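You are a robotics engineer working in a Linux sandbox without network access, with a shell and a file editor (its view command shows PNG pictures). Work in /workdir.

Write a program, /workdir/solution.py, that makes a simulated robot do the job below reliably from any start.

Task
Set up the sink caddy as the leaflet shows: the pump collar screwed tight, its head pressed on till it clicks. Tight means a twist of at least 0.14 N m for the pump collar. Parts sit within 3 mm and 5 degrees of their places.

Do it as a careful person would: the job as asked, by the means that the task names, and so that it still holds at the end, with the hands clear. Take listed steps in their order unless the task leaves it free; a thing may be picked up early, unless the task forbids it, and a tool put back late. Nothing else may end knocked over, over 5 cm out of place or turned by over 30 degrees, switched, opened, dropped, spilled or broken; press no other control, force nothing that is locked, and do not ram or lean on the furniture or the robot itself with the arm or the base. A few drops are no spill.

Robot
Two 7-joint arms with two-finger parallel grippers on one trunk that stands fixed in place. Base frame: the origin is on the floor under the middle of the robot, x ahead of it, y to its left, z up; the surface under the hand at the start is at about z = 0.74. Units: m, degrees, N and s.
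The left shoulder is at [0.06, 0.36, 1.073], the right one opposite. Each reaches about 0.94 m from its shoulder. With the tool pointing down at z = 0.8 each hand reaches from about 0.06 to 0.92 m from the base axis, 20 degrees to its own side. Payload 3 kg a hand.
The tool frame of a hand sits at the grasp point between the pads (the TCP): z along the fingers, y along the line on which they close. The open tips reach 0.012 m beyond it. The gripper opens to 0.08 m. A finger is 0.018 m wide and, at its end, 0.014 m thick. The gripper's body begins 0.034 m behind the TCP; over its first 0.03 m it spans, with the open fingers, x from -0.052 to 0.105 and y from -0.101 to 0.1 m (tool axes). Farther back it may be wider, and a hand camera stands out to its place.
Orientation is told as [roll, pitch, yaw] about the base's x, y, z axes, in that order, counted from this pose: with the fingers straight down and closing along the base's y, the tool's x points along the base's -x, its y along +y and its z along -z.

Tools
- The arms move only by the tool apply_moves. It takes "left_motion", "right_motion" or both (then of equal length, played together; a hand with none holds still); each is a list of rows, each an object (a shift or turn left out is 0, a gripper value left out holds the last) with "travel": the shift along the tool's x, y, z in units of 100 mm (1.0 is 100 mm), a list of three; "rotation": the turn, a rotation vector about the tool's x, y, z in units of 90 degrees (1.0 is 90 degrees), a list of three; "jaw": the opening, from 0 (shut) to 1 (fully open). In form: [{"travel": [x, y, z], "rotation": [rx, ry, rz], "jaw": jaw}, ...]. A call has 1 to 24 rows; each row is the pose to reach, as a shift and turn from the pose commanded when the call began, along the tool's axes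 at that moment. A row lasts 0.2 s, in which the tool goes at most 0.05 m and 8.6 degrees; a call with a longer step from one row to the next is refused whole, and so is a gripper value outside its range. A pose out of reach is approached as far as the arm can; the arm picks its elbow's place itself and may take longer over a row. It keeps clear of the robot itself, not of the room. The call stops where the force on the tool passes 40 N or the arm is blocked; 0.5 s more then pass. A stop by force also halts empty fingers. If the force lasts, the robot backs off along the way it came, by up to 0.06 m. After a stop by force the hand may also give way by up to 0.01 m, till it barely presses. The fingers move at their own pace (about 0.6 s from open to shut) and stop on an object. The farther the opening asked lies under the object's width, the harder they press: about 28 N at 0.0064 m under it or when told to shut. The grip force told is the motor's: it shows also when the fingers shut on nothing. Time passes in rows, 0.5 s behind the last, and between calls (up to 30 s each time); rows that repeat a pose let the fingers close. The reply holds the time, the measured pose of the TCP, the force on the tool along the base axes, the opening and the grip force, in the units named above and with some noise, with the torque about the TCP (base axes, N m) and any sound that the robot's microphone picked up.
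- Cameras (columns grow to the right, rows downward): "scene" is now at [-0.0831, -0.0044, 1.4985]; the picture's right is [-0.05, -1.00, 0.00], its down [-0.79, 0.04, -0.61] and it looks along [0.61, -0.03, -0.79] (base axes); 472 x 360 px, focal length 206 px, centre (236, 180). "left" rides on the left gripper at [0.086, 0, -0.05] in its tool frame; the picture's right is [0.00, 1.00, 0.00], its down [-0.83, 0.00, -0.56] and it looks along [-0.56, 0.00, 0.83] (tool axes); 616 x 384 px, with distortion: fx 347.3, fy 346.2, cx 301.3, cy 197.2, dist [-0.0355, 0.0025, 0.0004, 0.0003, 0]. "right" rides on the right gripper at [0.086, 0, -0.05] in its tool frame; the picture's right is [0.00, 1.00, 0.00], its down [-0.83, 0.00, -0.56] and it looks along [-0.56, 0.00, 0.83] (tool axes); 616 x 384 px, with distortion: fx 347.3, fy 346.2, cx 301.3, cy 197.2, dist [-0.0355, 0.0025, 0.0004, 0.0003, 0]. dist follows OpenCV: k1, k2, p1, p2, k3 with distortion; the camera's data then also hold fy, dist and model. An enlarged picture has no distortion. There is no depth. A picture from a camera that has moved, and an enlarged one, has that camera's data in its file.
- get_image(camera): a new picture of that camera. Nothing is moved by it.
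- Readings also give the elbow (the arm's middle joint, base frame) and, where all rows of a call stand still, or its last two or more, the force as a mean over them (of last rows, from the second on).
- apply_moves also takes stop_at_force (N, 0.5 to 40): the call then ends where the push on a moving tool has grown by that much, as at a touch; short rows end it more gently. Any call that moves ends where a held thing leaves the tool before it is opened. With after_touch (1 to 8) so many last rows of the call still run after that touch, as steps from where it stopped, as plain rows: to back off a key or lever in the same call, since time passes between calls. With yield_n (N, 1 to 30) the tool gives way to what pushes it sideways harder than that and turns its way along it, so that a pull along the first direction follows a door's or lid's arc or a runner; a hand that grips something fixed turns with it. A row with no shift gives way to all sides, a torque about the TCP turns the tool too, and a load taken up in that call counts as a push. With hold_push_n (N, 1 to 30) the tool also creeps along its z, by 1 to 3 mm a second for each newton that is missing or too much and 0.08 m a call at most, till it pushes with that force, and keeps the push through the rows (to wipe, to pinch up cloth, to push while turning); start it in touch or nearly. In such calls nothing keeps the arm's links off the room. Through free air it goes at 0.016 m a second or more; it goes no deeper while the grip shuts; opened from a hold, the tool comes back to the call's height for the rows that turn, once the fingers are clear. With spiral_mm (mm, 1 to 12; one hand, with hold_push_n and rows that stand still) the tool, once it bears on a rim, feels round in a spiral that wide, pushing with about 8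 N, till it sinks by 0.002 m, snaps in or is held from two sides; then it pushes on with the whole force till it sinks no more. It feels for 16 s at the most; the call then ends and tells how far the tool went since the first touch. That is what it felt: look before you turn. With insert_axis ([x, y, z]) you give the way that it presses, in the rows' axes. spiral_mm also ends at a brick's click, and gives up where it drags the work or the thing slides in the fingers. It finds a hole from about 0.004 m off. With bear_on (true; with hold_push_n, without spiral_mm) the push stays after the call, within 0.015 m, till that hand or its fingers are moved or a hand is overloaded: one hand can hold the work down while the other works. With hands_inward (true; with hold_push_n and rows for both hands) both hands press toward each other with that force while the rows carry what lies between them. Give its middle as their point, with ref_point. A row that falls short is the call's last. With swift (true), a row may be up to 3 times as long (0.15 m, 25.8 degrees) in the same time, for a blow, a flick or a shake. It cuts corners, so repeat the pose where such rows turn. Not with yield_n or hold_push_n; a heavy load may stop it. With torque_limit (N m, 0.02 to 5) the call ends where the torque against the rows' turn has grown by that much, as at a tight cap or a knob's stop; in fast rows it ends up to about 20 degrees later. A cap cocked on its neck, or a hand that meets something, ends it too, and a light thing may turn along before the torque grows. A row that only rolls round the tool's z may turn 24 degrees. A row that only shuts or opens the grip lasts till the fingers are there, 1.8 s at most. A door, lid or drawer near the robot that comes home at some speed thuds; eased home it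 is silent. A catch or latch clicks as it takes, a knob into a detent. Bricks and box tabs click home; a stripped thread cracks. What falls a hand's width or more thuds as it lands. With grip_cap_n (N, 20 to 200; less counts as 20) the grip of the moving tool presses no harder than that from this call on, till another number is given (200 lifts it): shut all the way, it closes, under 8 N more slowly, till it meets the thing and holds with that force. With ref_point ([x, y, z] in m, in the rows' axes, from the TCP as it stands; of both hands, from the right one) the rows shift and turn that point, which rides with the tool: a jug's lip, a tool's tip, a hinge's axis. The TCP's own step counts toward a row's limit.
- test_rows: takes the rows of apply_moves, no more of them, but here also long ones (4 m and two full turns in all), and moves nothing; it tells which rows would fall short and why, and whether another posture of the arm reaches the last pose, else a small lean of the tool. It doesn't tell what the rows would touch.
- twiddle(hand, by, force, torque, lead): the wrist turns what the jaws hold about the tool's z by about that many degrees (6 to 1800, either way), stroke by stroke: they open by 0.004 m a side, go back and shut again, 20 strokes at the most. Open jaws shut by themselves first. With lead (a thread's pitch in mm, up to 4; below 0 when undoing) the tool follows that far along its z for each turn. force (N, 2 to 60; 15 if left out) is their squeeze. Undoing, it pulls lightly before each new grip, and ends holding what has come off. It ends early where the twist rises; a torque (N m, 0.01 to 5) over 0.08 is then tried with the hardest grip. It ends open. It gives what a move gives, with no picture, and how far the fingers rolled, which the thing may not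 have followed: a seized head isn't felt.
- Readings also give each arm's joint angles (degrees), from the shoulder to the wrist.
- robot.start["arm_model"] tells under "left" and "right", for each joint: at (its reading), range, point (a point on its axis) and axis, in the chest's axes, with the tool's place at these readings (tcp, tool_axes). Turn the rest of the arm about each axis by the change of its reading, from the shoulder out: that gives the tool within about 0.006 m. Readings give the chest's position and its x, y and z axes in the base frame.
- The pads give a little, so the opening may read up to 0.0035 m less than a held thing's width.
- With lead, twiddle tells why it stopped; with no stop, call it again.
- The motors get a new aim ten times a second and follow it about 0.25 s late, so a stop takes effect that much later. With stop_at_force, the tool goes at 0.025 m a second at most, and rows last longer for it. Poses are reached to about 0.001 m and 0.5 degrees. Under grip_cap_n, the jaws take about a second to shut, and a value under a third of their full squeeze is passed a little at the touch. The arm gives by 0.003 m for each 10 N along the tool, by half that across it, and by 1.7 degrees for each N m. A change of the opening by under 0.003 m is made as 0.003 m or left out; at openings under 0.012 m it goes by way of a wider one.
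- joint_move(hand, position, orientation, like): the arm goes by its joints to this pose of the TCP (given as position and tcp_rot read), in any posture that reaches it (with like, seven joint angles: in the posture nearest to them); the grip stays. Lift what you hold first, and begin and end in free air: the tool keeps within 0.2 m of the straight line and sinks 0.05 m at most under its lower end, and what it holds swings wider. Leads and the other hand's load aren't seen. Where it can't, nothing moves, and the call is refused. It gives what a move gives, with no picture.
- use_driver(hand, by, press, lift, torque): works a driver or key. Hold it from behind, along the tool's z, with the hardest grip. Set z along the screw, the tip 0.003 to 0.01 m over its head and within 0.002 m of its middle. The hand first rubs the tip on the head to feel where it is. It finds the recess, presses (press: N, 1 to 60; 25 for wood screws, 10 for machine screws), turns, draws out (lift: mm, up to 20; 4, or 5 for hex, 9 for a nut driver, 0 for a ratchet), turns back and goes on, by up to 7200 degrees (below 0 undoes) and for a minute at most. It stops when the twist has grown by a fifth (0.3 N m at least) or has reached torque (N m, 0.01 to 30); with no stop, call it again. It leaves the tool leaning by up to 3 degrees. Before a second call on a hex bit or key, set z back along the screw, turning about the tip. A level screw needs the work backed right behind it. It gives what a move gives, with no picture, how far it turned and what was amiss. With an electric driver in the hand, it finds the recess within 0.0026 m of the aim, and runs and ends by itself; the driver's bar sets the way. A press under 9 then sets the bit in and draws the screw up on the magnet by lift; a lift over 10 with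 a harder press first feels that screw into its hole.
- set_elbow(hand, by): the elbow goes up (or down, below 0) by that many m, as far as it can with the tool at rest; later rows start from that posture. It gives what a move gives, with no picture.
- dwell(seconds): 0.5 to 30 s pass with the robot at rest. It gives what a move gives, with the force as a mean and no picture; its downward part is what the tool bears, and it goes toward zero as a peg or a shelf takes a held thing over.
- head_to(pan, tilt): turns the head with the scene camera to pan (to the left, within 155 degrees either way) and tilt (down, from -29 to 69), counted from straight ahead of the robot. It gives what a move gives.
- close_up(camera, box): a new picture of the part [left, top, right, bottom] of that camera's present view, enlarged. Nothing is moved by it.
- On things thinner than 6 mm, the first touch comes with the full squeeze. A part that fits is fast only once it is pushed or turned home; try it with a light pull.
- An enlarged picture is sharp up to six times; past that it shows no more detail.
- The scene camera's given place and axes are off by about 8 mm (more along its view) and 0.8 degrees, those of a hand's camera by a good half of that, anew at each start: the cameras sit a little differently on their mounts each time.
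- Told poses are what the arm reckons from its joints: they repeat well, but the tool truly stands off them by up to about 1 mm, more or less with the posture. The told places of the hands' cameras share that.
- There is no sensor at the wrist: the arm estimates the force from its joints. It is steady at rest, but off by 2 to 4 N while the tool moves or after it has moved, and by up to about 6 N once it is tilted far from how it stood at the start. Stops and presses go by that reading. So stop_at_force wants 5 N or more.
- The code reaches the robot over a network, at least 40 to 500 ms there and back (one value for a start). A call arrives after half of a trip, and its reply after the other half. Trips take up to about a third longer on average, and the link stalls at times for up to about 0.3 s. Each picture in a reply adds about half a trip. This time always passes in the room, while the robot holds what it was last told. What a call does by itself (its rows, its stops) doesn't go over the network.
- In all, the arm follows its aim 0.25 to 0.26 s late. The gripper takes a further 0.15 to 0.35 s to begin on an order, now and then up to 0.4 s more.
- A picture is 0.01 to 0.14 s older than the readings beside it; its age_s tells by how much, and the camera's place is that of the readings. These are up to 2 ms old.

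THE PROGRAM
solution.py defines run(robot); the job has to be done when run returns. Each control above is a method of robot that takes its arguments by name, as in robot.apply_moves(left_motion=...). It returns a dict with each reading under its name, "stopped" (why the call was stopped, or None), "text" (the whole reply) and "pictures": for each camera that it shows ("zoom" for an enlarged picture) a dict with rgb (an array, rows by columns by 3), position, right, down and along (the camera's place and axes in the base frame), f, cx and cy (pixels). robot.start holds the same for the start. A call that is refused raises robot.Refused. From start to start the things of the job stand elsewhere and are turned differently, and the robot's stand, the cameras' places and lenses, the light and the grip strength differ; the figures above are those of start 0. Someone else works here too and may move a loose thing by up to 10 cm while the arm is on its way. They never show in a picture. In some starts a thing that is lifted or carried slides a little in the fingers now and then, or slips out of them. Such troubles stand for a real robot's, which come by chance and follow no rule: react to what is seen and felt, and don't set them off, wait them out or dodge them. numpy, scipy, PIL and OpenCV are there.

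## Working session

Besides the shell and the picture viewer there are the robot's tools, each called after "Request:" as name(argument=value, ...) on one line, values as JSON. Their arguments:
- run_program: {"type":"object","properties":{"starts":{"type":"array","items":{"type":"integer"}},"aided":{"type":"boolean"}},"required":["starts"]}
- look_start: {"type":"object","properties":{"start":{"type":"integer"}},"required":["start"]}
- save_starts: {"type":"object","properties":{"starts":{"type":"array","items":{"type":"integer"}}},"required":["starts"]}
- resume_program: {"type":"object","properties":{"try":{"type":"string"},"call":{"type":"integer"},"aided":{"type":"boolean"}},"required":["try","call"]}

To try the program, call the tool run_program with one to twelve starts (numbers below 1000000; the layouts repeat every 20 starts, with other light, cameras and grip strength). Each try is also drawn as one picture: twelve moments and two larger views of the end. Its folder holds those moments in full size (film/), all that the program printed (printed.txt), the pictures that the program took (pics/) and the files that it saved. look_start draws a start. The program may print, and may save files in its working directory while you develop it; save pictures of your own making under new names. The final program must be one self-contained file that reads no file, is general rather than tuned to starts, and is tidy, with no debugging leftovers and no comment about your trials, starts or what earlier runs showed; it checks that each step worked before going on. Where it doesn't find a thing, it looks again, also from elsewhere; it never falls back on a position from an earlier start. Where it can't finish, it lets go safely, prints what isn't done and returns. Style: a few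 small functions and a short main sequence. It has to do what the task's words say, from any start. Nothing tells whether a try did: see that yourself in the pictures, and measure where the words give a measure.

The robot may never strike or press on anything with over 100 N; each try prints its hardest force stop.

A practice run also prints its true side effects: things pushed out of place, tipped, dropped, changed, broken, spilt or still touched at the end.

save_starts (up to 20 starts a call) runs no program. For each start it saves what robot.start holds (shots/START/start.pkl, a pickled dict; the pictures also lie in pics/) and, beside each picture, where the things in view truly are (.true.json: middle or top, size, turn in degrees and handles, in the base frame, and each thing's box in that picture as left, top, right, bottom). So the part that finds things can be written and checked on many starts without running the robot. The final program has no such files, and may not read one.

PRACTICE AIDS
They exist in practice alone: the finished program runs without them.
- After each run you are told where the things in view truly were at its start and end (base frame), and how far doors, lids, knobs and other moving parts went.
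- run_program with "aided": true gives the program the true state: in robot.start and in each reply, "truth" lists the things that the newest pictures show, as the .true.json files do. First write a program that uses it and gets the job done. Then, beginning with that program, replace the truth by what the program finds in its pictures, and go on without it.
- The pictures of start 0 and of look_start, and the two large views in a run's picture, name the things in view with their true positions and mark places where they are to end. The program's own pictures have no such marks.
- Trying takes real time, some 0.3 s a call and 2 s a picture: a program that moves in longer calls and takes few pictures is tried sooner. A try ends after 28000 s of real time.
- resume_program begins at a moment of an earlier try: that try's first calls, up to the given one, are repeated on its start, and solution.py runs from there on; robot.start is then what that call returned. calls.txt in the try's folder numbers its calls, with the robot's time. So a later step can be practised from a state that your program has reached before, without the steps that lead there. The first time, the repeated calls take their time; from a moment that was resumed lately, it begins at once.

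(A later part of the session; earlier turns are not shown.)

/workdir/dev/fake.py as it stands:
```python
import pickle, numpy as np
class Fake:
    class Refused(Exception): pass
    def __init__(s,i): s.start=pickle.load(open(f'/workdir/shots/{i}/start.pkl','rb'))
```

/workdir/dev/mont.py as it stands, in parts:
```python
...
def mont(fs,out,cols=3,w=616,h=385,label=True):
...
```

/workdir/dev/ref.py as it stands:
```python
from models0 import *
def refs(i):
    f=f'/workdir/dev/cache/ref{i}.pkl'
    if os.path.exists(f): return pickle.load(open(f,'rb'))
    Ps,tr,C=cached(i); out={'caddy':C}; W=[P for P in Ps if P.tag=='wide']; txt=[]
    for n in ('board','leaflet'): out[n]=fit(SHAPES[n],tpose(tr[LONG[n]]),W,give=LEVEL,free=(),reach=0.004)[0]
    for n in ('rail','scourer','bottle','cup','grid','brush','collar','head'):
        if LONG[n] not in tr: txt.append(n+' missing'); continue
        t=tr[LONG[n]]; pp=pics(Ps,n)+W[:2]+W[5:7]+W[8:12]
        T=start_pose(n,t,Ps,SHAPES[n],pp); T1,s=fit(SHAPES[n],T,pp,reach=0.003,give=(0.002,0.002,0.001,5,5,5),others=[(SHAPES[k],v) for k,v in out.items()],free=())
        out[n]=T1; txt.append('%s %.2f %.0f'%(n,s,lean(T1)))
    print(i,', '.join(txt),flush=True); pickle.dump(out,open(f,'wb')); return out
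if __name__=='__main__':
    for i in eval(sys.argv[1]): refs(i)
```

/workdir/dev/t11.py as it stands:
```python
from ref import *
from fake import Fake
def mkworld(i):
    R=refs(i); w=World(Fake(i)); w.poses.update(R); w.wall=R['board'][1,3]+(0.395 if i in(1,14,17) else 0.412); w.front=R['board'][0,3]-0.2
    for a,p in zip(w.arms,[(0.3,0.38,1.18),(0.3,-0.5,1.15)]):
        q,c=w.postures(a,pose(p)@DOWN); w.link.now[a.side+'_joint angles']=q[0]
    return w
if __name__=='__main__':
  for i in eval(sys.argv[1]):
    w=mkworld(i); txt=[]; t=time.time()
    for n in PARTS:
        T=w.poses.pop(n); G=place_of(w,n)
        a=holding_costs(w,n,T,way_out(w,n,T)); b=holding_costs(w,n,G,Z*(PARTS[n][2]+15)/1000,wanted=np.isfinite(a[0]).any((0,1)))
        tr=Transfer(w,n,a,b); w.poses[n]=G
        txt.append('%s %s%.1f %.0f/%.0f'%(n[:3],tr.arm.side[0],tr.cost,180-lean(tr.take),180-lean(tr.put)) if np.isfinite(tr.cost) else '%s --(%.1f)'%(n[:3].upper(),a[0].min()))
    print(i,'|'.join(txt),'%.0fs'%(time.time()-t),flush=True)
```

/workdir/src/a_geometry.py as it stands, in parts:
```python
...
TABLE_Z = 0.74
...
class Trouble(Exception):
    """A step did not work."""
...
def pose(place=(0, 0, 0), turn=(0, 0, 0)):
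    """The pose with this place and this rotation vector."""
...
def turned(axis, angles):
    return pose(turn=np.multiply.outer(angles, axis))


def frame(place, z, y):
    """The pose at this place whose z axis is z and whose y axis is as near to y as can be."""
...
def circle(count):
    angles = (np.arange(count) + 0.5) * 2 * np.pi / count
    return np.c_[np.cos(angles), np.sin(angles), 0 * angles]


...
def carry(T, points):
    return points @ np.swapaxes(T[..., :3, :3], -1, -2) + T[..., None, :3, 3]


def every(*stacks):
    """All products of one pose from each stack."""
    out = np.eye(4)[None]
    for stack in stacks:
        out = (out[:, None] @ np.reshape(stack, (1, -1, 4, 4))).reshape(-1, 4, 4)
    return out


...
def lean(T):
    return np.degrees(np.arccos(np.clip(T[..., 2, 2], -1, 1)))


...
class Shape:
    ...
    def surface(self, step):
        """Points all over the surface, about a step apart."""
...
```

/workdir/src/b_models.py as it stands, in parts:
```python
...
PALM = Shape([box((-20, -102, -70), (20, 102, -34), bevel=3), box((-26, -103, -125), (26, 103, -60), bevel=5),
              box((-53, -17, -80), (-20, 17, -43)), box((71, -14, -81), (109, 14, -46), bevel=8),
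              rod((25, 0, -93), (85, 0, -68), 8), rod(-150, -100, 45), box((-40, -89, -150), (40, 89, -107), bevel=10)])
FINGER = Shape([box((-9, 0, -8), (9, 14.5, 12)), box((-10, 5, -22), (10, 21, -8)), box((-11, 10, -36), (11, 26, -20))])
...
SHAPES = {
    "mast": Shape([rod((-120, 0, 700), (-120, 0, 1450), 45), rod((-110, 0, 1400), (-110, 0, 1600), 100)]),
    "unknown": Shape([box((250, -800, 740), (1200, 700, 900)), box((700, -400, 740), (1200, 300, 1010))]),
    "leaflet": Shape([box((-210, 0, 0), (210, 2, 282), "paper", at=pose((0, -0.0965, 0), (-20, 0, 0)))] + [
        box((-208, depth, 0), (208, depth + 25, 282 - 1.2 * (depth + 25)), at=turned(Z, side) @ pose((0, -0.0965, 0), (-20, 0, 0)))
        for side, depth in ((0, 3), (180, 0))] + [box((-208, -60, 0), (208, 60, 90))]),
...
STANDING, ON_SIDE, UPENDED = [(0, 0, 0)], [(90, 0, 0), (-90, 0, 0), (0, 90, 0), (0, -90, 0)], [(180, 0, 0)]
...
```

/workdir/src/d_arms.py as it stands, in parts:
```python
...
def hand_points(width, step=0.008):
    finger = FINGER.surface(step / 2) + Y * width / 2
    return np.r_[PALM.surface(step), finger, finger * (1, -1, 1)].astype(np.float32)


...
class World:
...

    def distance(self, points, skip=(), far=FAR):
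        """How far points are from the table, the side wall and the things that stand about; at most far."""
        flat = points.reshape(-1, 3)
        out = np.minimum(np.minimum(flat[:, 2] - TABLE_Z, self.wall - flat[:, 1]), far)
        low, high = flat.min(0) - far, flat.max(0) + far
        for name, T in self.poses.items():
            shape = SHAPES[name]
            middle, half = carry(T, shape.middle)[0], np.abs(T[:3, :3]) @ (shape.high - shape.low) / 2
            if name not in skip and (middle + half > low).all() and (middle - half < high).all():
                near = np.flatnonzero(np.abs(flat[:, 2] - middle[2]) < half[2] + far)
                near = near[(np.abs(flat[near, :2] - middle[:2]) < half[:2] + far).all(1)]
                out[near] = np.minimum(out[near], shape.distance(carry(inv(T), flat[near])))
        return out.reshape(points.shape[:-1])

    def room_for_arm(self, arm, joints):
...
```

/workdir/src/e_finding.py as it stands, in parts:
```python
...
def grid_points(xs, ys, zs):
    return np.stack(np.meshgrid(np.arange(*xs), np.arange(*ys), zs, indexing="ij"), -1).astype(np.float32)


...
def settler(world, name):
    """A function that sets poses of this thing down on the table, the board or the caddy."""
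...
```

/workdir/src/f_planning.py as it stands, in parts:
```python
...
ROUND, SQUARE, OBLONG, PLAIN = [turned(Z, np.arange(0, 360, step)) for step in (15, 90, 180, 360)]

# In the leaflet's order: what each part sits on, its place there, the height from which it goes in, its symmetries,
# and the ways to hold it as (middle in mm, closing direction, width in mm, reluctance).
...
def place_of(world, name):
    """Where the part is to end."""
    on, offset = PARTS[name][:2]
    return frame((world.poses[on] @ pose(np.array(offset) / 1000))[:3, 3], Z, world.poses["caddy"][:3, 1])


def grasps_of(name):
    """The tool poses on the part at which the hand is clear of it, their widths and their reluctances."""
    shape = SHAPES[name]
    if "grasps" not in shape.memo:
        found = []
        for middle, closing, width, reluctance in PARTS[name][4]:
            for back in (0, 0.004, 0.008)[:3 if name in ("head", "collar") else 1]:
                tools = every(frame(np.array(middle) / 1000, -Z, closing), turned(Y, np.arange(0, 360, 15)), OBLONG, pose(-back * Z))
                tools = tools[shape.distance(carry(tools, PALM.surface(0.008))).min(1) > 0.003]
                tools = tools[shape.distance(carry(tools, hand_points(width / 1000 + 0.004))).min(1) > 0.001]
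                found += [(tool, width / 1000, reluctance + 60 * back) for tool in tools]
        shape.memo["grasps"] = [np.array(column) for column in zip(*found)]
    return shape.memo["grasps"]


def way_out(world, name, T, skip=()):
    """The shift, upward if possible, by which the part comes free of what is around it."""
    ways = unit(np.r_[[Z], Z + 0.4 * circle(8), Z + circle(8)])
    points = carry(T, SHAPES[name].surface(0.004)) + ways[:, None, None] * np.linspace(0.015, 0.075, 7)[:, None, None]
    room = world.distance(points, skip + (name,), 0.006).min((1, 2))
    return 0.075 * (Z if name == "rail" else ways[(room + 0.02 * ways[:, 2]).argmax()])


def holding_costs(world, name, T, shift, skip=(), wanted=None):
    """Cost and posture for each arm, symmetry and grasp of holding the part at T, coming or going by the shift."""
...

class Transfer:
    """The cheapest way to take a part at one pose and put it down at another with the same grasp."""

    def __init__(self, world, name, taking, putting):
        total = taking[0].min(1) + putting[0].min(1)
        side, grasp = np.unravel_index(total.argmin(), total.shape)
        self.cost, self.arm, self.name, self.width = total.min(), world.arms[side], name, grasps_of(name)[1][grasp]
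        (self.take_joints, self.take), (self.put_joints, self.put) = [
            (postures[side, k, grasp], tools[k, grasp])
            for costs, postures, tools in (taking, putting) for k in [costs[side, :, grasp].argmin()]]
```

```bash
cd /workdir && python3 - <<'E'
s=open('src/d_arms.py').read()
i=s.index("        flat = points.reshape(-1, 3)\n        out = np.minimum"); j=s.index("        return out.reshape(points.shape[:-1])")
s=s[:i]+'''        flat = points.reshape(-1, 3)
        x, y, z = np.ascontiguousarray(flat.T, np.float32)
        out = np.minimum(np.minimum(z - np.float32(TABLE_Z), np.float32(self.wall) - y), np.float32(far))
        for name, T in self.poses.items():
            if name not in skip:
                shape = SHAPES[name]
                middle, half = carry(T, shape.middle)[0], np.abs(T[:3, :3]) @ (shape.high - shape.low) / 2 + far
                low, high = np.float32([middle - half, middle + half])
                near = np.flatnonzero((z < high[2]) & (x > low[0]) & (x < high[0]) & (y > low[1]) & (y < high[1]))
                if len(near):
                    out[near] = np.minimum(out[near], shape.distance(carry(inv(T), flat[near])))
'''+s[j:]
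s=s.replace('''    finger = FINGER.surface(step / 2) + Y * width / 2
    return np.r_[PALM.surface(step), finger, finger * (1, -1, 1)].astype(np.float32)''','''    finger, fine, coarse = FINGER.surface(step * 0.6) + Y * width / 2, PALM.surface(step), PALM.surface(step * 1.4)
    return np.r_[fine[fine[:, 2] > -0.07], coarse[coarse[:, 2] <= -0.07], finger, finger * (1, -1, 1)].astype(np.float32)''')
open('src/d_arms.py','w').write(s)
E
cd dev; cat >> lib.py <<'E'
def plan_view(w,extra=(),f='m.png',res=0.001,ret=False):
    im=np.full((int(0.8/res),int(1.1/res),3),255,np.uint8); items=[(n,carry(T,SHAPES[n].surface(0.003))) for n,T in w.poses.items() if n not in('mast','unknown')]
    pts=np.vstack([p for n,p in items]); pts=pts[pts[:,2].argsort()]
    col=cv2.applyColorMap(np.clip((pts[:,2]-0.74)/0.16*255,0,255).astype(np.uint8),cv2.COLORMAP_JET)[:,0]
    for p,c in zip(pts,col): cv2.circle(im,(int((0.65-p[1])/res),int((1.0-p[0])/res)),2,c.tolist(),-1)
    for P in extra:
        for p in P: cv2.circle(im,(int((0.65-p[1])/res),int((1.0-p[0])/res)),1,(0,0,0),-1)
    cv2.line(im,(int((0.65-w.wall)/res),0),(int((0.65-w.wall)/res),9999),(0,0,0))
    if ret: return im
    cv2.imwrite(f,im)
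E
cat > t12.py <<'E'
from t11 import *
print(len(hand_points(0.04)))
mont([plan_view(mkworld(i),ret=True,res=0.0012) for i in range(20)],'m.png',4,480,350)
E
export OPENBLAS_NUM_THREADS=1; python3 t12.py; timeout 570 python3 t11.py "range(0,20,2)" & timeout 570 python3 t11.py "range(1,20,2)"; wait
```

```text
2181
0 bot r0.7 1/0|COL --(inf)|hea r1.1 16/15|gri r1.4 0/0|SCO --(0.2)|cup r0.6 0/0|bru l1.6 29/30|rai l0.7 1/0 7s
1 bot l0.8 16/0|COL --(inf)|hea r2.1 2/0|GRI --(0.5)|sco r6.3 75/75|cup r0.6 0/0|bru r0.5 0/0|rai r2.4 30/30 9s
3 bot l0.7 0/0|COL --(inf)|hea r0.8 1/0|gri l3.2 0/0|sco r6.4 75/75|cup r0.9 0/0|bru r2.4 45/45|rai l0.7 0/0 5s
2 bot r0.6 0/0|col l2.4 30/60|hea l0.9 1/0|gri r1.6 1/0|sco r6.0 75/75|cup r0.7 0/0|bru r0.5 0/0|rai l0.9 15/15 10s
5 bot r0.7 0/0|COL --(inf)|hea l3.0 13/15|gri r1.3 0/0|SCO --(0.2)|cup r0.6 0/0|bru r2.3 44/45|rai l0.9 15/15 6s
4 BOT --(0.5)|col r4.4 15/90|hea l2.6 29/30|gri l3.1 16/0|SCO --(0.2)|cup r0.6 0/0|bru r0.6 0/0|rai l0.9 15/15 8s
7 bot l0.8 1/0|COL --(inf)|hea r1.5 2/0|gri r1.2 9/0|SCO --(0.2)|cup r0.7 15/0|bru r0.7 0/0|rai l0.6 0/0 8s
6 bot l0.6 0/0|COL --(inf)|hea l1.8 16/15|gri l1.2 1/0|sco r6.0 75/75|cup r0.7 0/0|bru l0.9 15/15|rai l0.7 1/0 8s
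9 bot l0.8 0/0|col l4.6 15/90|hea l2.2 3/0|gri l2.8 26/0|SCO --(0.2)|cup r0.9 21/0|bru r0.9 15/15|rai l0.9 15/15 8s
8 bot r0.6 0/0|col l3.9 43/45|hea r1.1 15/15|GRI --(0.6)|SCO --(0.3)|CUP --(0.2)|bru l2.4 30/30|rai r0.7 0/0 7s
11 bot r0.7 1/0|COL --(inf)|hea r0.7 1/0|gri l1.2 0/0|sco r6.4 75/75|cup r0.7 0/0|bru l1.5 14/15|rai r0.9 15/15 8s
10 BOT --(0.4)|COL --(inf)|HEA --(inf)|gri r1.6 1/0|sco r6.1 75/75|cup l0.9 0/0|bru r0.8 15/15|rai l0.6 0/0 6s
12 bot l0.9 0/0|COL --(inf)|hea r2.1 2/0|gri r1.5 0/0|sco r6.4 76/75|cup r0.6 2/0|bru l1.1 16/15|rai l0.9 15/15 8s
13 bot r2.5 45/45|col r2.6 46/45|HEA --(inf)|GRI --(0.5)|sco r6.6 75/75|CUP --(0.2)|bru r0.6 1/0|rai l0.9 15/15 12s
15 bot l0.7 0/0|col l3.8 1/90|hea l2.1 28/30|GRI --(0.5)|sco r6.1 75/75|cup r0.6 0/0|bru l0.6 0/0|rai l0.7 0/0 8s
14 BOT --(inf)|col r2.3 28/60|HEA --(inf)|gri l1.2 0/0|sco r8.3 90/90|cup r1.2 0/0|bru l0.8 0/0|rai l0.7 0/0 10s
16 bot r0.7 14/0|col r4.4 15/90|hea r1.4 2/0|GRI --(0.6)|SCO --(0.3)|cup r0.7 0/0|bru r0.7 1/0|rai l0.7 1/0 9s
17 bot r0.6 1/0|COL --(inf)|hea l2.5 15/15|GRI --(0.9)|SCO --(0.2)|cup r0.7 0/0|bru r1.5 30/30|rai l1.3 15/15 10s
18 bot r0.6 0/0|col r3.2 20/75|hea l1.4 15/15|gri r3.0 25/0|SCO --(0.2)|cup r0.8 14/0|BRU --(0.4)|rai r1.1 15/15 10s
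19 bot l0.8 1/0|col r2.5 29/60|hea r0.8 3/0|gri l1.6 1/0|SCO --(0.2)|cup r0.7 0/0|BRU --(1.2)|rai l0.9 15/15 11s
```

View /workdir/dev/m.png

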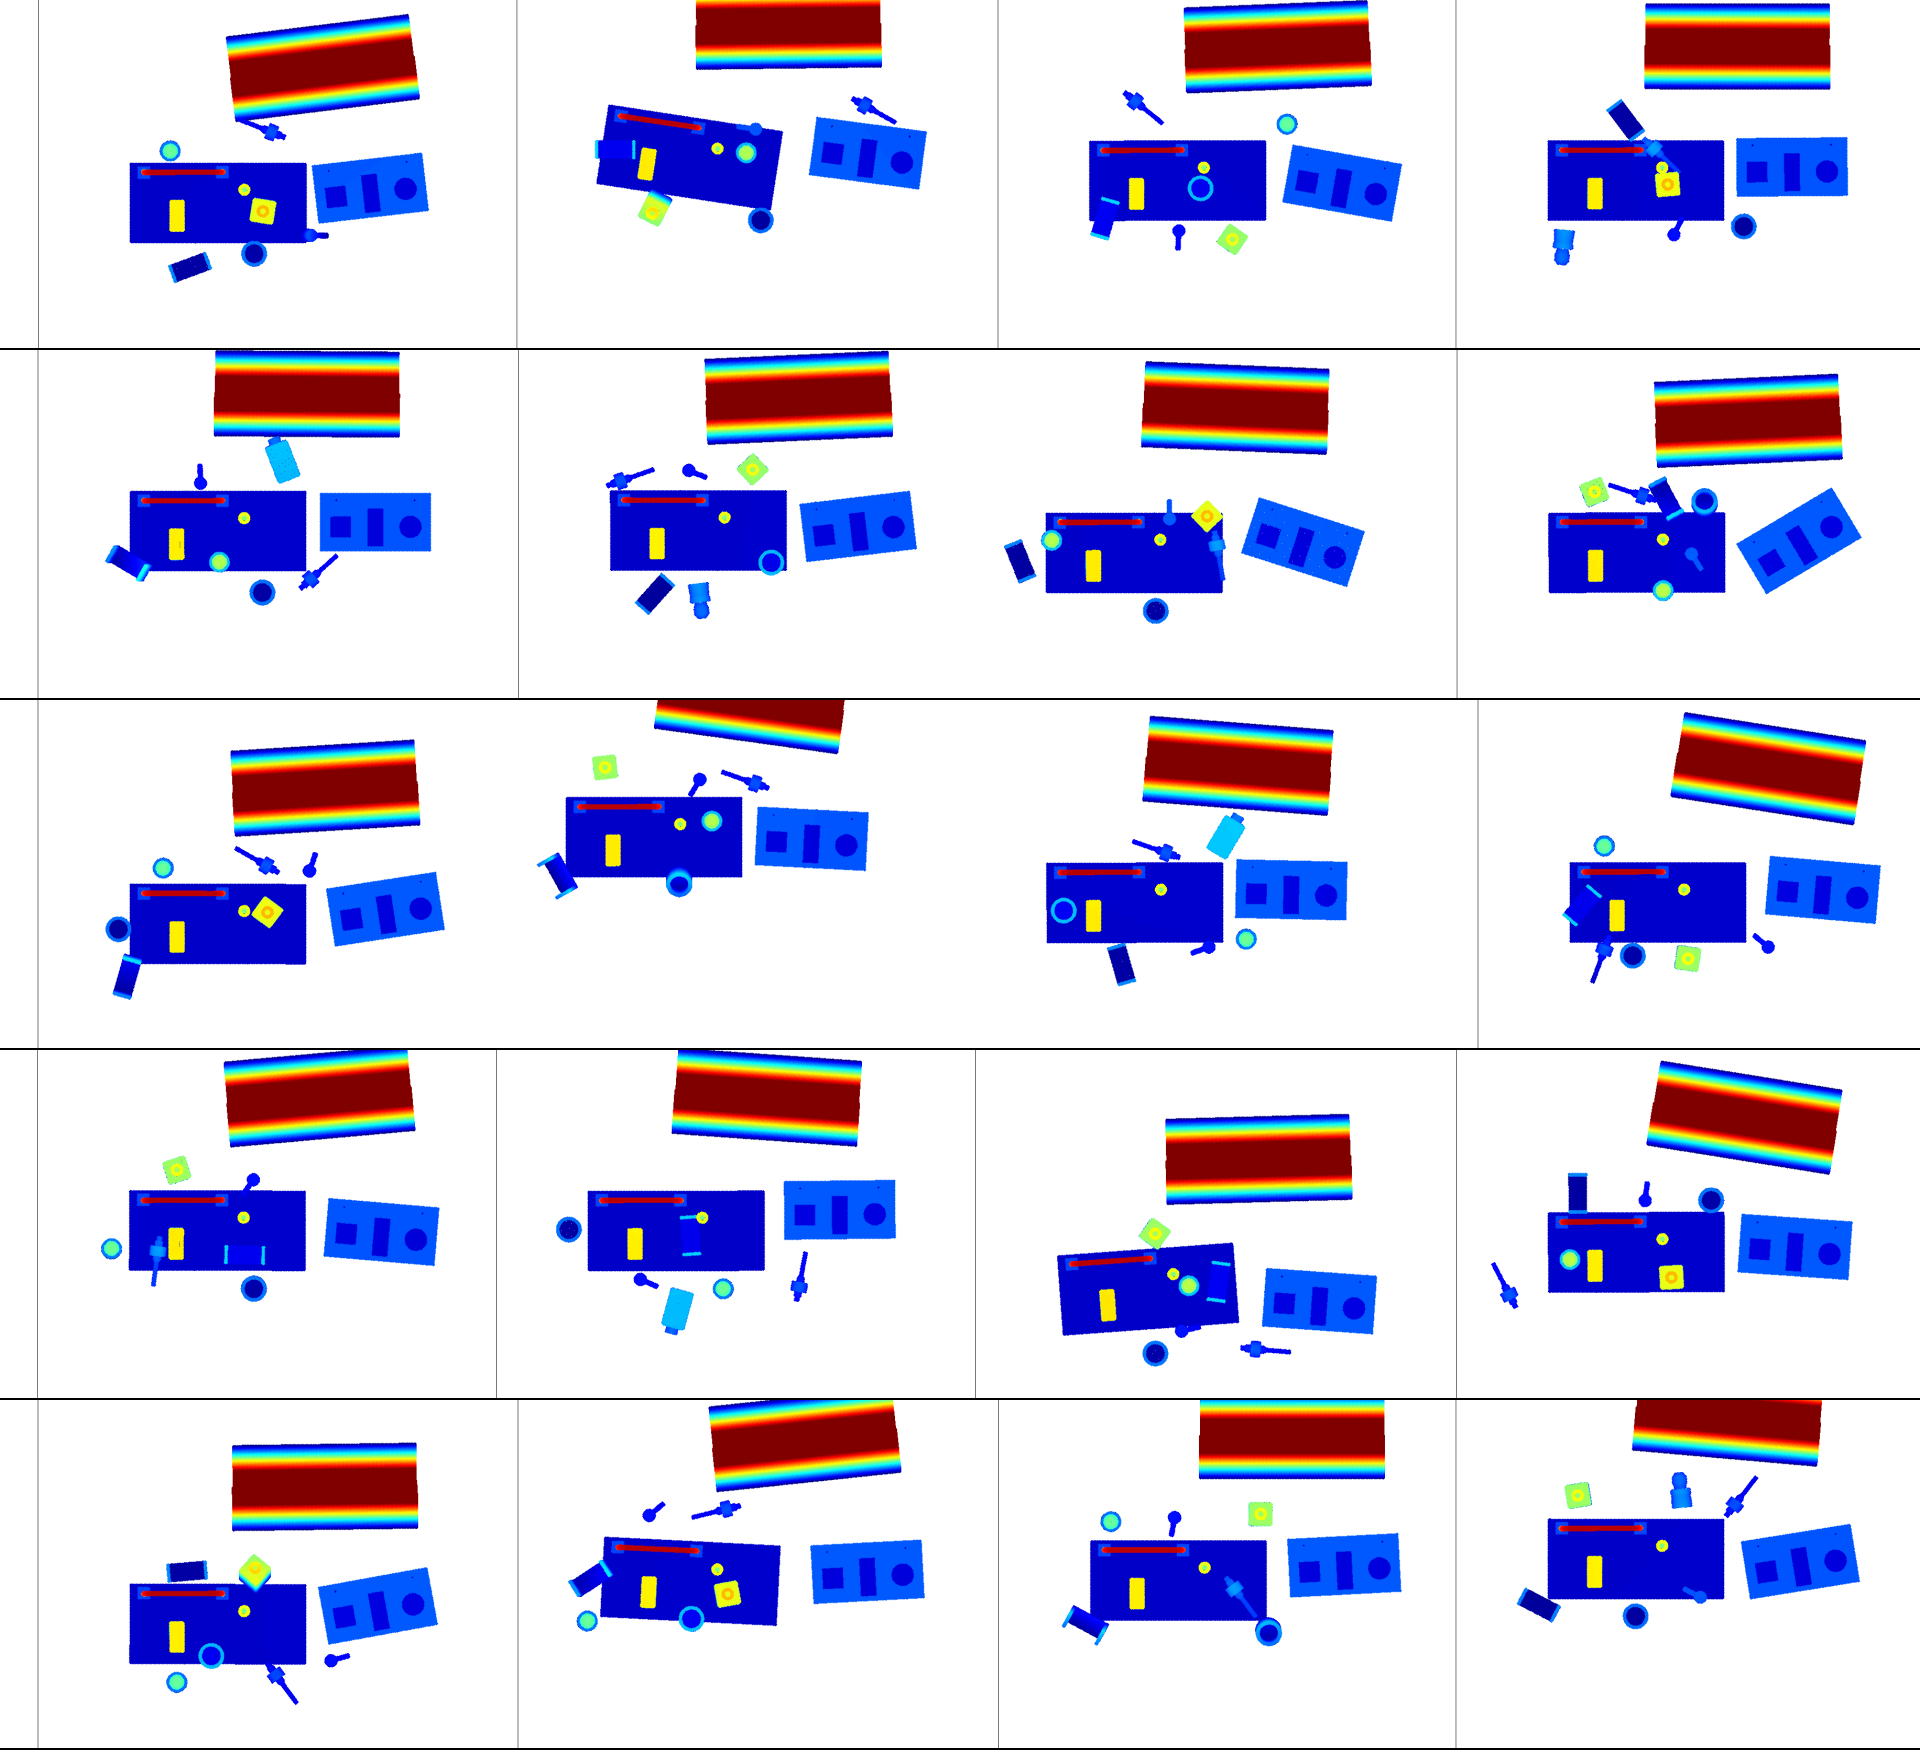

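```bash
cd /workdir && python3 - <<'E'
s=open('src/f_planning.py').read()
i=s.index('# In the leaflet'); j=s.index('SPARE =')
s=s[:i]+'''# In the leaflet's order: what each part sits on, its place there, how deep it goes in (mm) and its symmetries.
PARTS = {"bottle": ("caddy", (-80, -11, 15), 19, SQUARE), "collar": ("bottle", (0, 0, 92), 78, ROUND),
         "head": ("collar", (0, 0, 30), 11, PLAIN), "grid": ("caddy", (0, -12, 15), 19, OBLONG),
         "scourer": ("grid", (0, 0, 6), 36, np.array([np.eye(4), pose((0, 0, 0.09), (180, 0, 0))])),
         "cup": ("caddy", (80, -11, 15), 19, ROUND), "brush": ("cup", (0, 0, 6), 32, ROUND), "rail": ("caddy", (0, 50, 10), 24, OBLONG)}

# The ways to hold each part: middle (mm), closing direction, width (mm) and reluctance.
HOLDS = {
    "bottle": [((0, 0, 70), Y, 50, 0), ((0, 0, 55), Y, 50, 0.2)] + [((0, 0, 99), way, 24, 2) for way in circle(24)[:6]],
    "collar": [((0, 0, 9), Y, 33, 0), ((0, 13, 9), Z, 17.5, 4), ((0, 0, 29), Y, 13.6, 3)] + [((0, 0, z), Y, 6.2, 3) for z in (-30, -45, -60)],
    "head": [((0, 0, z), way, 25, abs(way[1]) + (z - 14) / 4) for way in ROUND[[0, 1, 2, 3, 4, -4, -3, -2, -1], :3, 0] for z in (14, 18)]
    + [((0, -28, 17), X, 7.6, 4)],
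    "grid": [((0, 42.5, 34), Y, 3, 0), ((0, 42.5, 34), X, 38, 0.5), ((0, 0, 3), X, 38, 1)],
    "scourer": [((0, 0, 72), Y, 68, 0), ((0, 0, 72), X, 30, 0), ((0, 18, 72), X, 30, 0.3), ((0, -18, 72), X, 30, 0.3)],
    "cup": [((0, 0, 34), Y, 54, 0), ((0, 25.4, 34), Y, 3, 1), ((0, 0, 20), Y, 54, 0.5)],
    "brush": [((0, 0, 62), Y, 30, 0), ((0, 0, 35), Y, 42, 0.5)],
    "rail": [((x, 0, 136), Y, 8, abs(x) / 30) for x in (0, -25, 25)],
}
'''+s[j:]
s=s.replace("in PARTS[name][4]:","in HOLDS[name]:")
s=s.replace('frame(np.array(middle) / 1000, -Z, closing)','frame(np.array(middle) / 1000, -Y if closing is Z else -Z, closing)')
open('src/f_planning.py','w').write(s)
E
cd dev; cat > t13.py <<'E'
from t11 import *
import itertools
for i in eval(sys.argv[1]):
    w=mkworld(i); txt=[]; t=time.time()
    for n in PARTS:
        T=w.poses.pop(n); G=place_of(w,n)
        if n in('bottle','collar','head'):
            a=holding_costs(w,n,T,way_out(w,n,T)); c=a[0].min((0,1)); g=grasps_of(n)
            if np.isfinite(c.min()): txt.append('%s %.1f w%.0f t%.0f'%(n[:3],c.min(),1000*g[1][c.argmin()],180-lean(a[2][a[0][:,:,c.argmin()].min(0).argmin(),c.argmin()])))
            if c.min()>4:
                later=list(PARTS)[list(PARTS).index(n)+1:]; near=[m for m in later if norm(w.poses[m][:2,3]-T[:2,3])<0.25]
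                o=[(m,holding_costs(w,n,T,way_out(w,n,T,(m,)),(m,))[0].min()) for m in near]
                txt.append(n.upper()+' without '+','.join('%s %.1f'%x for x in o if x[1]<c.min()-0.5))
        w.poses[n]=G
    print(i,'|'.join(txt),'%.0fs'%(time.time()-t),flush=True)
E
export OPENBLAS_NUM_THREADS=1; timeout 570 python3 t13.py "range(0,20,2)" & timeout 570 python3 t13.py "range(1,20,2)"; wait
```

```text
1 bot 0.2 w50 t1|col 2.6 w18 t0|hea 1.0 w25 t16 8s
0 bot 0.3 w50 t1|col 3.1 w14 t33|hea 0.7 w25 t1 9s
2 bot 0.3 w50 t0|col 0.5 w33 t15|hea 0.4 w25 t1 6s
3 bot 0.3 w50 t0|col 2.9 w18 t15|hea 0.3 w25 t1 8s
4 bot 0.5 w50 t16|col 0.7 w33 t15|hea 1.1 w25 t28 4s
5 bot 0.4 w50 t0|col 2.9 w18 t15|HEAD without rail 2.7 5s
6 bot 0.3 w50 t0|col 1.9 w6 t1|hea 0.7 w25 t16 7s
8 bot 0.4 w50 t0|col 2.5 w14 t28|hea 0.5 w25 t15 4s
10 bot 0.4 w50 t15|col 2.6 w18 t15|hea 1.1 w25 t2 3s
12 bot 0.4 w50 t15|col 1.8 w6 t2|hea 1.1 w25 t13 7s
7 bot 0.4 w50 t1|COLLAR without rail 2.1|hea 0.6 w25 t2 22s
14 bot 1.3 w24 t1|col 0.5 w33 t13|hea 1.3 w25 t14 4s
9 bot 0.4 w50 t0|col 0.8 w33 t15|hea 1.5 w25 t3 4s
16 bot 0.5 w50 t14|col 0.8 w33 t15|hea 0.9 w25 t14 5s
11 bot 0.3 w50 t1|col 2.2 w6 t5|hea 0.4 w25 t1 5s
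18 bot 0.3 w50 t0|col 0.4 w33 t2|hea 0.7 w25 t15 6s
13 bot 0.4 w50 t15|col 0.4 w33 t1|hea 1.8 w25 t28 5s
15 bot 0.3 w50 t0|col 0.4 w33 t1|hea 1.0 w25 t28 4s
17 bot 0.3 w50 t1|col 2.6 w18 t0|hea 1.4 w25 t15 4s
19 bot 0.4 w50 t1|col 0.4 w33 t1|hea 0.4 w25 t3 7s
```

```bash
cd /workdir && python3 - <<'E'
s=open('src/f_planning.py').read()
s=s.replace("    + [((0, -28, 17), X, 7.6, 4)],","    + [((0, -28, 17), X, 7.6, 4), ((0, -15, 16), Y, 54.7, 3)],")
i=s.index('class Transfer')
s=s[:i]+'''class Transfer:
    """The cheapest way to take a part at one pose and put it down at another with the same grasp."""

    def __init__(self, world, name, taking, goal, depth=0.0, skip=()):
        self.name, self.goal, self.rise = name, goal, Z * (depth + 0.015)
        self.putting = holding_costs(world, name, goal, self.rise, skip, np.isfinite(taking[0]).any((0, 1)))
        total = taking[0].min(1) + self.putting[0].min(1)
        side, grasp = np.unravel_index(total.argmin(), total.shape)
        self.cost, self.arm, self.width = total.min(), world.arms[side], grasps_of(name)[1][grasp]
        (self.take_joints, self.take), (self.put_joints, self.put) = [
            (postures[side, k, grasp], tools[k, grasp])
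            for costs, postures, tools in (taking, self.putting) for k in [costs[side, :, grasp].argmin()]]


def taking_costs(world, name, T, skip=()):
    return holding_costs(world, name, T, way_out(world, name, T, skip), skip)


def free_spots(world, name, avoid=()):
    """Roomy places on the table, best first and well apart."""
    spots = grid_points((world.front + 0.07, 0.75, 0.02), (-0.55, world.wall - 0.14, 0.02), [TABLE_Z + 0.01]).reshape(-1, 3)
    low = world.distance(spots + 0.05 * Z * 0, (name,), 0.1, floor=False)
    high = np.min([world.distance(spots + z * Z, (name, "board", "caddy"), 0.16, floor=False) for z in (0.03, 0.1)], 0)
    worth = np.where(low > SHAPES[name].radius + 0.01, high + np.minimum(low, 0.08), -1) - 0.1 * norm(spots[:, :2] - (0.45, -0.1), axis=1)
    for place in avoid:
        worth -= np.maximum(0, 0.25 - norm(spots[:, :2] - place[:2], axis=1))
    while worth.max() > 0:
        spot = spots[worth.argmax()]
        worth[norm(spots - spot, axis=1) < 0.15] = -1
        yield spot


def resting_poses(world, name, avoid=()):
    """Poses in which the part could be set down for a while."""
    rests = ON_SIDE[:1] if name in ("collar", "rail") else STANDING + ON_SIDE[:1] * (lean(world.poses[name]) > 45)
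    for spot in list(free_spots(world, name, avoid))[:3]:
        poses = every(pose(spot), turned(Z, np.arange(0, 360, 90)), pose(turn=rests), pose(-SHAPES[name].middle))
        yield from settler(world, name)(poses[:1] if PARTS[name][3] is ROUND and len(rests) == 1 and name != "collar" else poses)


def plan(world, name):
    """The next transfer that brings the part nearer to its place: there, by way of a free spot, or of what is in the way."""
    taking, goal, depth = taking_costs(world, name, world.poses[name]), place_of(world, name), PARTS[name][2] / 1000
    best = Transfer(world, name, taking, goal, depth)
    best.final, least = True, best.cost
    for stop in resting_poses(world, name) if least > 4.5 and np.isfinite(taking[0]).any() else ():
        first = Transfer(world, name, taking, stop)
        if np.isfinite(first.cost):
            cost = 1.5 + first.cost / 2 + Transfer(world, name, taking_costs(world, name, stop), goal, depth).cost
            if cost < least:
                best, least, first.final = first, cost, False
            if least < 4.5 + taking[0].min():
                break
    if np.isfinite(least):
        return best
    raise Trouble(f"no way to take the {name}")
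'''
open('src/f_planning.py','w').write(s)
s=open('src/d_arms.py').read()
s=s.replace("def distance(self, points, skip=(), far=FAR):","def distance(self, points, skip=(), far=FAR, floor=True):")
s=s.replace("np.minimum(z - np.float32(TABLE_Z),","np.minimum(z - np.float32(TABLE_Z * floor),")
open('src/d_arms.py','w').write(s)
E
cd dev; cat > t14.py <<'E'
from t11 import *
for i in eval(sys.argv[1]):
    w=mkworld(i); txt=[]; t=time.time()
    for n in PARTS:
        for k in range(3):
            try: p=plan(w,n)
            except Trouble as e: txt.append(n.upper()+' FAIL'); break
            txt.append('%s %s%.1f %.0f/%.0f'%(n[:3],p.arm.side[0],p.cost,180-lean(p.take),180-lean(p.put))+('' if p.final else ' via %.2f,%.2f'%tuple(p.goal[:2,3]))); w.poses[n]=p.goal
            if p.final: break
        w.poses[n]=place_of(w,n)
    print(i,'|'.join(txt),'%.0fs'%(time.time()-t),flush=True)
E
export OPENBLAS_NUM_THREADS=1; timeout 570 python3 t14.py "range(0,20,2)" & timeout 570 python3 t14.py "range(1,20,2)"; wait
```

```text
Traceback (most recent call last):
  File "/workdir/dev/t14.py", line 6, in <module>
    try: p=plan(w,n)
           ~~~~^^^^^
  File "/workdir/src/f_planning.py", line 131, in plan
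    for stop in resting_poses(world, name) if least > 4.5 and np.isfinite(taking[0]).any() else ():
                ^^^^^^^^^^^^^^^^^^^^^^^^^^^^^^^^^^^^^^^^^^^^^^^^^^^^^^^^^^^^^^^^^^^^^^^^^^^^^^^^^^
  File "/workdir/src/f_planning.py", line 120, in resting_poses
    rests = ON_SIDE[:1] if name in ("collar", "rail") else STANDING + ON_SIDE[:1] * (lean(world.poses[name]) > 45)
                                                                      ~~~~~~~~~~~~^~~~~~~~~~~~~~~~~~~~~~~~~~~~~~~~
TypeError: can't multiply sequence by non-int of type 'numpy.bool'
Traceback (most recent call last):
  File "/workdir/dev/t14.py", line 6, in <module>
    try: p=plan(w,n)
           ~~~~^^^^^
  File "/workdir/src/f_planning.py", line 131, in plan
    for stop in resting_poses(world, name) if least > 4.5 and np.isfinite(taking[0]).any() else ():
                ^^^^^^^^^^^^^^^^^^^^^^^^^^^^^^^^^^^^^^^^^^^^^^^^^^^^^^^^^^^^^^^^^^^^^^^^^^^^^^^^^^
  File "/workdir/src/f_planning.py", line 120, in resting_poses
    rests = ON_SIDE[:1] if name in ("collar", "rail") else STANDING + ON_SIDE[:1] * (lean(world.poses[name]) > 45)
                                                                      ~~~~~~~~~~~~^~~~~~~~~~~~~~~~~~~~~~~~~~~~~~~~
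TypeError: can't multiply sequence by non-int of type 'numpy.bool'
```

```bash
cd /workdir && sed -i 's/ON_SIDE\[:1\] \* (lean(world.poses\[name\]) > 45)/ON_SIDE[:int(lean(world.poses[name]) > 45)]/; s/spots + 0.05 \* Z \* 0,/spots,/' src/f_planning.py; cd dev; export OPENBLAS_NUM_THREADS=1; timeout 570 python3 t14.py "range(0,20,2)" & timeout 570 python3 t14.py "range(1,20,2)"; wait
```

```text
0 bot r0.7 1/0|col l6.4 33/60|hea r1.4 1/30|gri r1.4 0/0|sco l1.2 15/15 via 0.40,-0.35|sco r0.9 15/15|cup r0.6 0/0|bru l1.6 29/30|rai l0.7 1/0 22s
1 bot l0.8 16/0|col r4.9 21/15 via 0.51,-0.43|col r2.2 45/45|hea r1.9 2/0|gri l1.2 0/0 via 0.51,-0.25|gri r1.3 0/0|sco r1.9 30/30 via 0.51,-0.41|sco r0.6 0/0|cup r0.6 0/0|bru r0.5 0/0|rai r2.4 30/30 32s
2 bot r0.6 0/0|col l2.4 30/60|hea l0.9 1/0|gri r1.6 1/0|sco r0.9 0/0 via 0.45,-0.41|sco r0.8 0/0|cup r0.7 0/0|bru r0.5 0/0|rai l0.9 15/15 18s
4 bot l1.1 16/15 via 0.45,-0.22|bot r2.0 45/45|col r4.4 15/90|hea l2.3 28/30|gri l3.1 16/0|sco r0.9 0/0 via 0.45,-0.37|sco r0.7 0/0|cup r0.6 0/0|bru r0.6 0/0|rai l0.9 15/15 16s
3 bot l0.7 0/0|col r5.3 17/15 via 0.46,-0.25|col r2.3 45/45|hea r0.8 1/0|gri l3.2 0/0|sco r1.2 15/15 via 0.46,-0.31|sco r0.8 0/0|cup r0.9 0/0|bru r2.4 45/45|rai l0.7 0/0 27s
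6 bot l0.6 0/0|col l5.6 44/45|hea l1.7 16/15|gri l1.2 1/0|sco l1.1 0/0 via 0.42,-0.31|sco r0.8 15/15|cup r0.7 0/0|bru l0.9 15/15|rai l0.7 1/0 29s
5 bot r0.7 0/0|col l5.6 15/0 via 0.46,-0.31|col r2.3 45/45|HEAD FAIL|gri r1.3 0/0|sco r0.9 0/0 via 0.46,-0.39|sco r0.7 0/0|cup r0.6 0/0|bru r2.3 44/45|rai l0.9 15/15 26s
7 bot l0.8 1/0|COLLAR FAIL|hea r1.2 2/0|gri r1.2 9/0|sco l1.2 0/0 via 0.40,-0.33|sco r0.9 15/15|cup r0.7 15/0|bru r0.7 0/0|rai l0.6 0/0 10s
8 bot r0.6 0/0|col l3.9 43/45|hea r1.1 15/15|gri r1.4 18/15 via 0.36,-0.29|gri l1.4 0/0|sco l1.2 15/15 via 0.36,-0.39|sco r1.2 30/30|cup r1.4 30/30 via 0.50,-0.45|cup r0.4 0/0|bru l2.4 30/30|rai r0.7 0/0 28s
9 bot l0.8 0/0|col l4.6 15/90|hea l2.2 3/0|gri l2.8 26/0|sco l3.3 15/15 via 0.55,-0.29|sco r0.6 0/0|cup r0.9 21/0|bru r0.9 15/15|rai l0.9 15/15 20s
10 bot l0.9 0/0 via 0.40,-0.14|bot r2.2 45/45|col l5.3 15/0 via 0.40,-0.21|col r2.4 45/45|hea l2.2 2/0|gri r1.6 1/0|sco l1.0 0/0 via 0.40,-0.25|sco r0.9 15/15|cup l0.9 0/0|bru r0.8 15/15|rai l0.6 0/0 25s
11 bot r0.7 1/0|col r4.4 5/0 via 0.40,-0.29|col r2.6 30/60|hea r0.7 1/0|gri l1.2 0/0|sco l1.3 15/15 via 0.40,-0.37|sco r1.0 15/15|cup r0.7 0/0|bru l1.5 14/15|rai r0.9 15/15 25s
13 bot r2.5 45/45|col r2.6 46/45|hea l3.4 3/0|gri r0.9 15/15 via 0.45,-0.19|gri r1.3 0/0|sco r1.2 15/15 via 0.45,-0.31|sco r0.8 0/0|cup l0.7 0/0 via 0.45,-0.31|cup r0.6 0/0|bru r0.6 1/0|rai l0.9 15/15 28s
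12 bot l0.9 0/0|col r4.1 2/0 via 0.46,-0.43|col r2.2 45/45|hea r2.0 2/0|gri r1.5 0/0|sco r0.9 1/0 via 0.46,-0.41|sco r0.8 0/0|cup r0.6 2/0|bru l1.1 16/15|rai l0.9 15/15 36s
15 bot l0.7 0/0|col l3.8 1/90|hea l2.2 28/30|gri l1.4 15/15 via 0.41,-0.23|gri l1.3 0/0|sco l1.4 0/0 via 0.41,-0.33|sco r0.9 15/15|cup r0.6 0/0|bru l0.6 0/0|rai l0.7 0/0 14s
14 bot l2.7 1/0|col r2.3 28/60|hea r2.4 14/15|gri l1.2 0/0|sco r0.7 0/0 via 0.54,-0.37|sco r0.8 0/0|cup r1.2 0/0|bru l0.8 0/0|rai l0.7 0/0 18s
16 bot r0.7 14/0|col r4.5 15/90|hea r1.6 2/0|gri l1.5 15/15 via 0.36,-0.27|gri l1.4 0/0|sco l1.2 15/15 via 0.36,-0.35|sco r1.2 30/30|cup r0.7 0/0|bru r0.7 1/0|rai l0.7 1/0 16s
17 bot r0.6 1/0|col l5.2 0/0 via 0.45,-0.33|col r2.2 45/45|hea l2.4 15/15|gri l1.8 24/15 via 0.45,-0.31|gri r1.1 0/0|sco r1.1 0/0 via 0.45,-0.39|sco r0.8 0/0|cup r0.7 0/0|bru r1.5 30/30|rai l1.3 15/15 31s
19 bot l0.8 1/0|col r2.5 29/60|hea r0.8 3/0|gri l1.6 1/0|sco r1.9 30/30 via 0.51,-0.35|sco r0.6 0/0|cup r0.7 0/0|BRUSH FAIL|rai l0.9 15/15 20s
18 bot r0.6 0/0|col r3.2 20/75|hea l1.4 15/15|gri r3.0 25/0|sco r0.9 0/0 via 0.45,-0.37|sco r0.7 0/0|cup r0.8 14/0|bru l1.5 30/30 via 0.45,-0.41|bru r0.5 15/15|rai r1.1 15/15 26s
```

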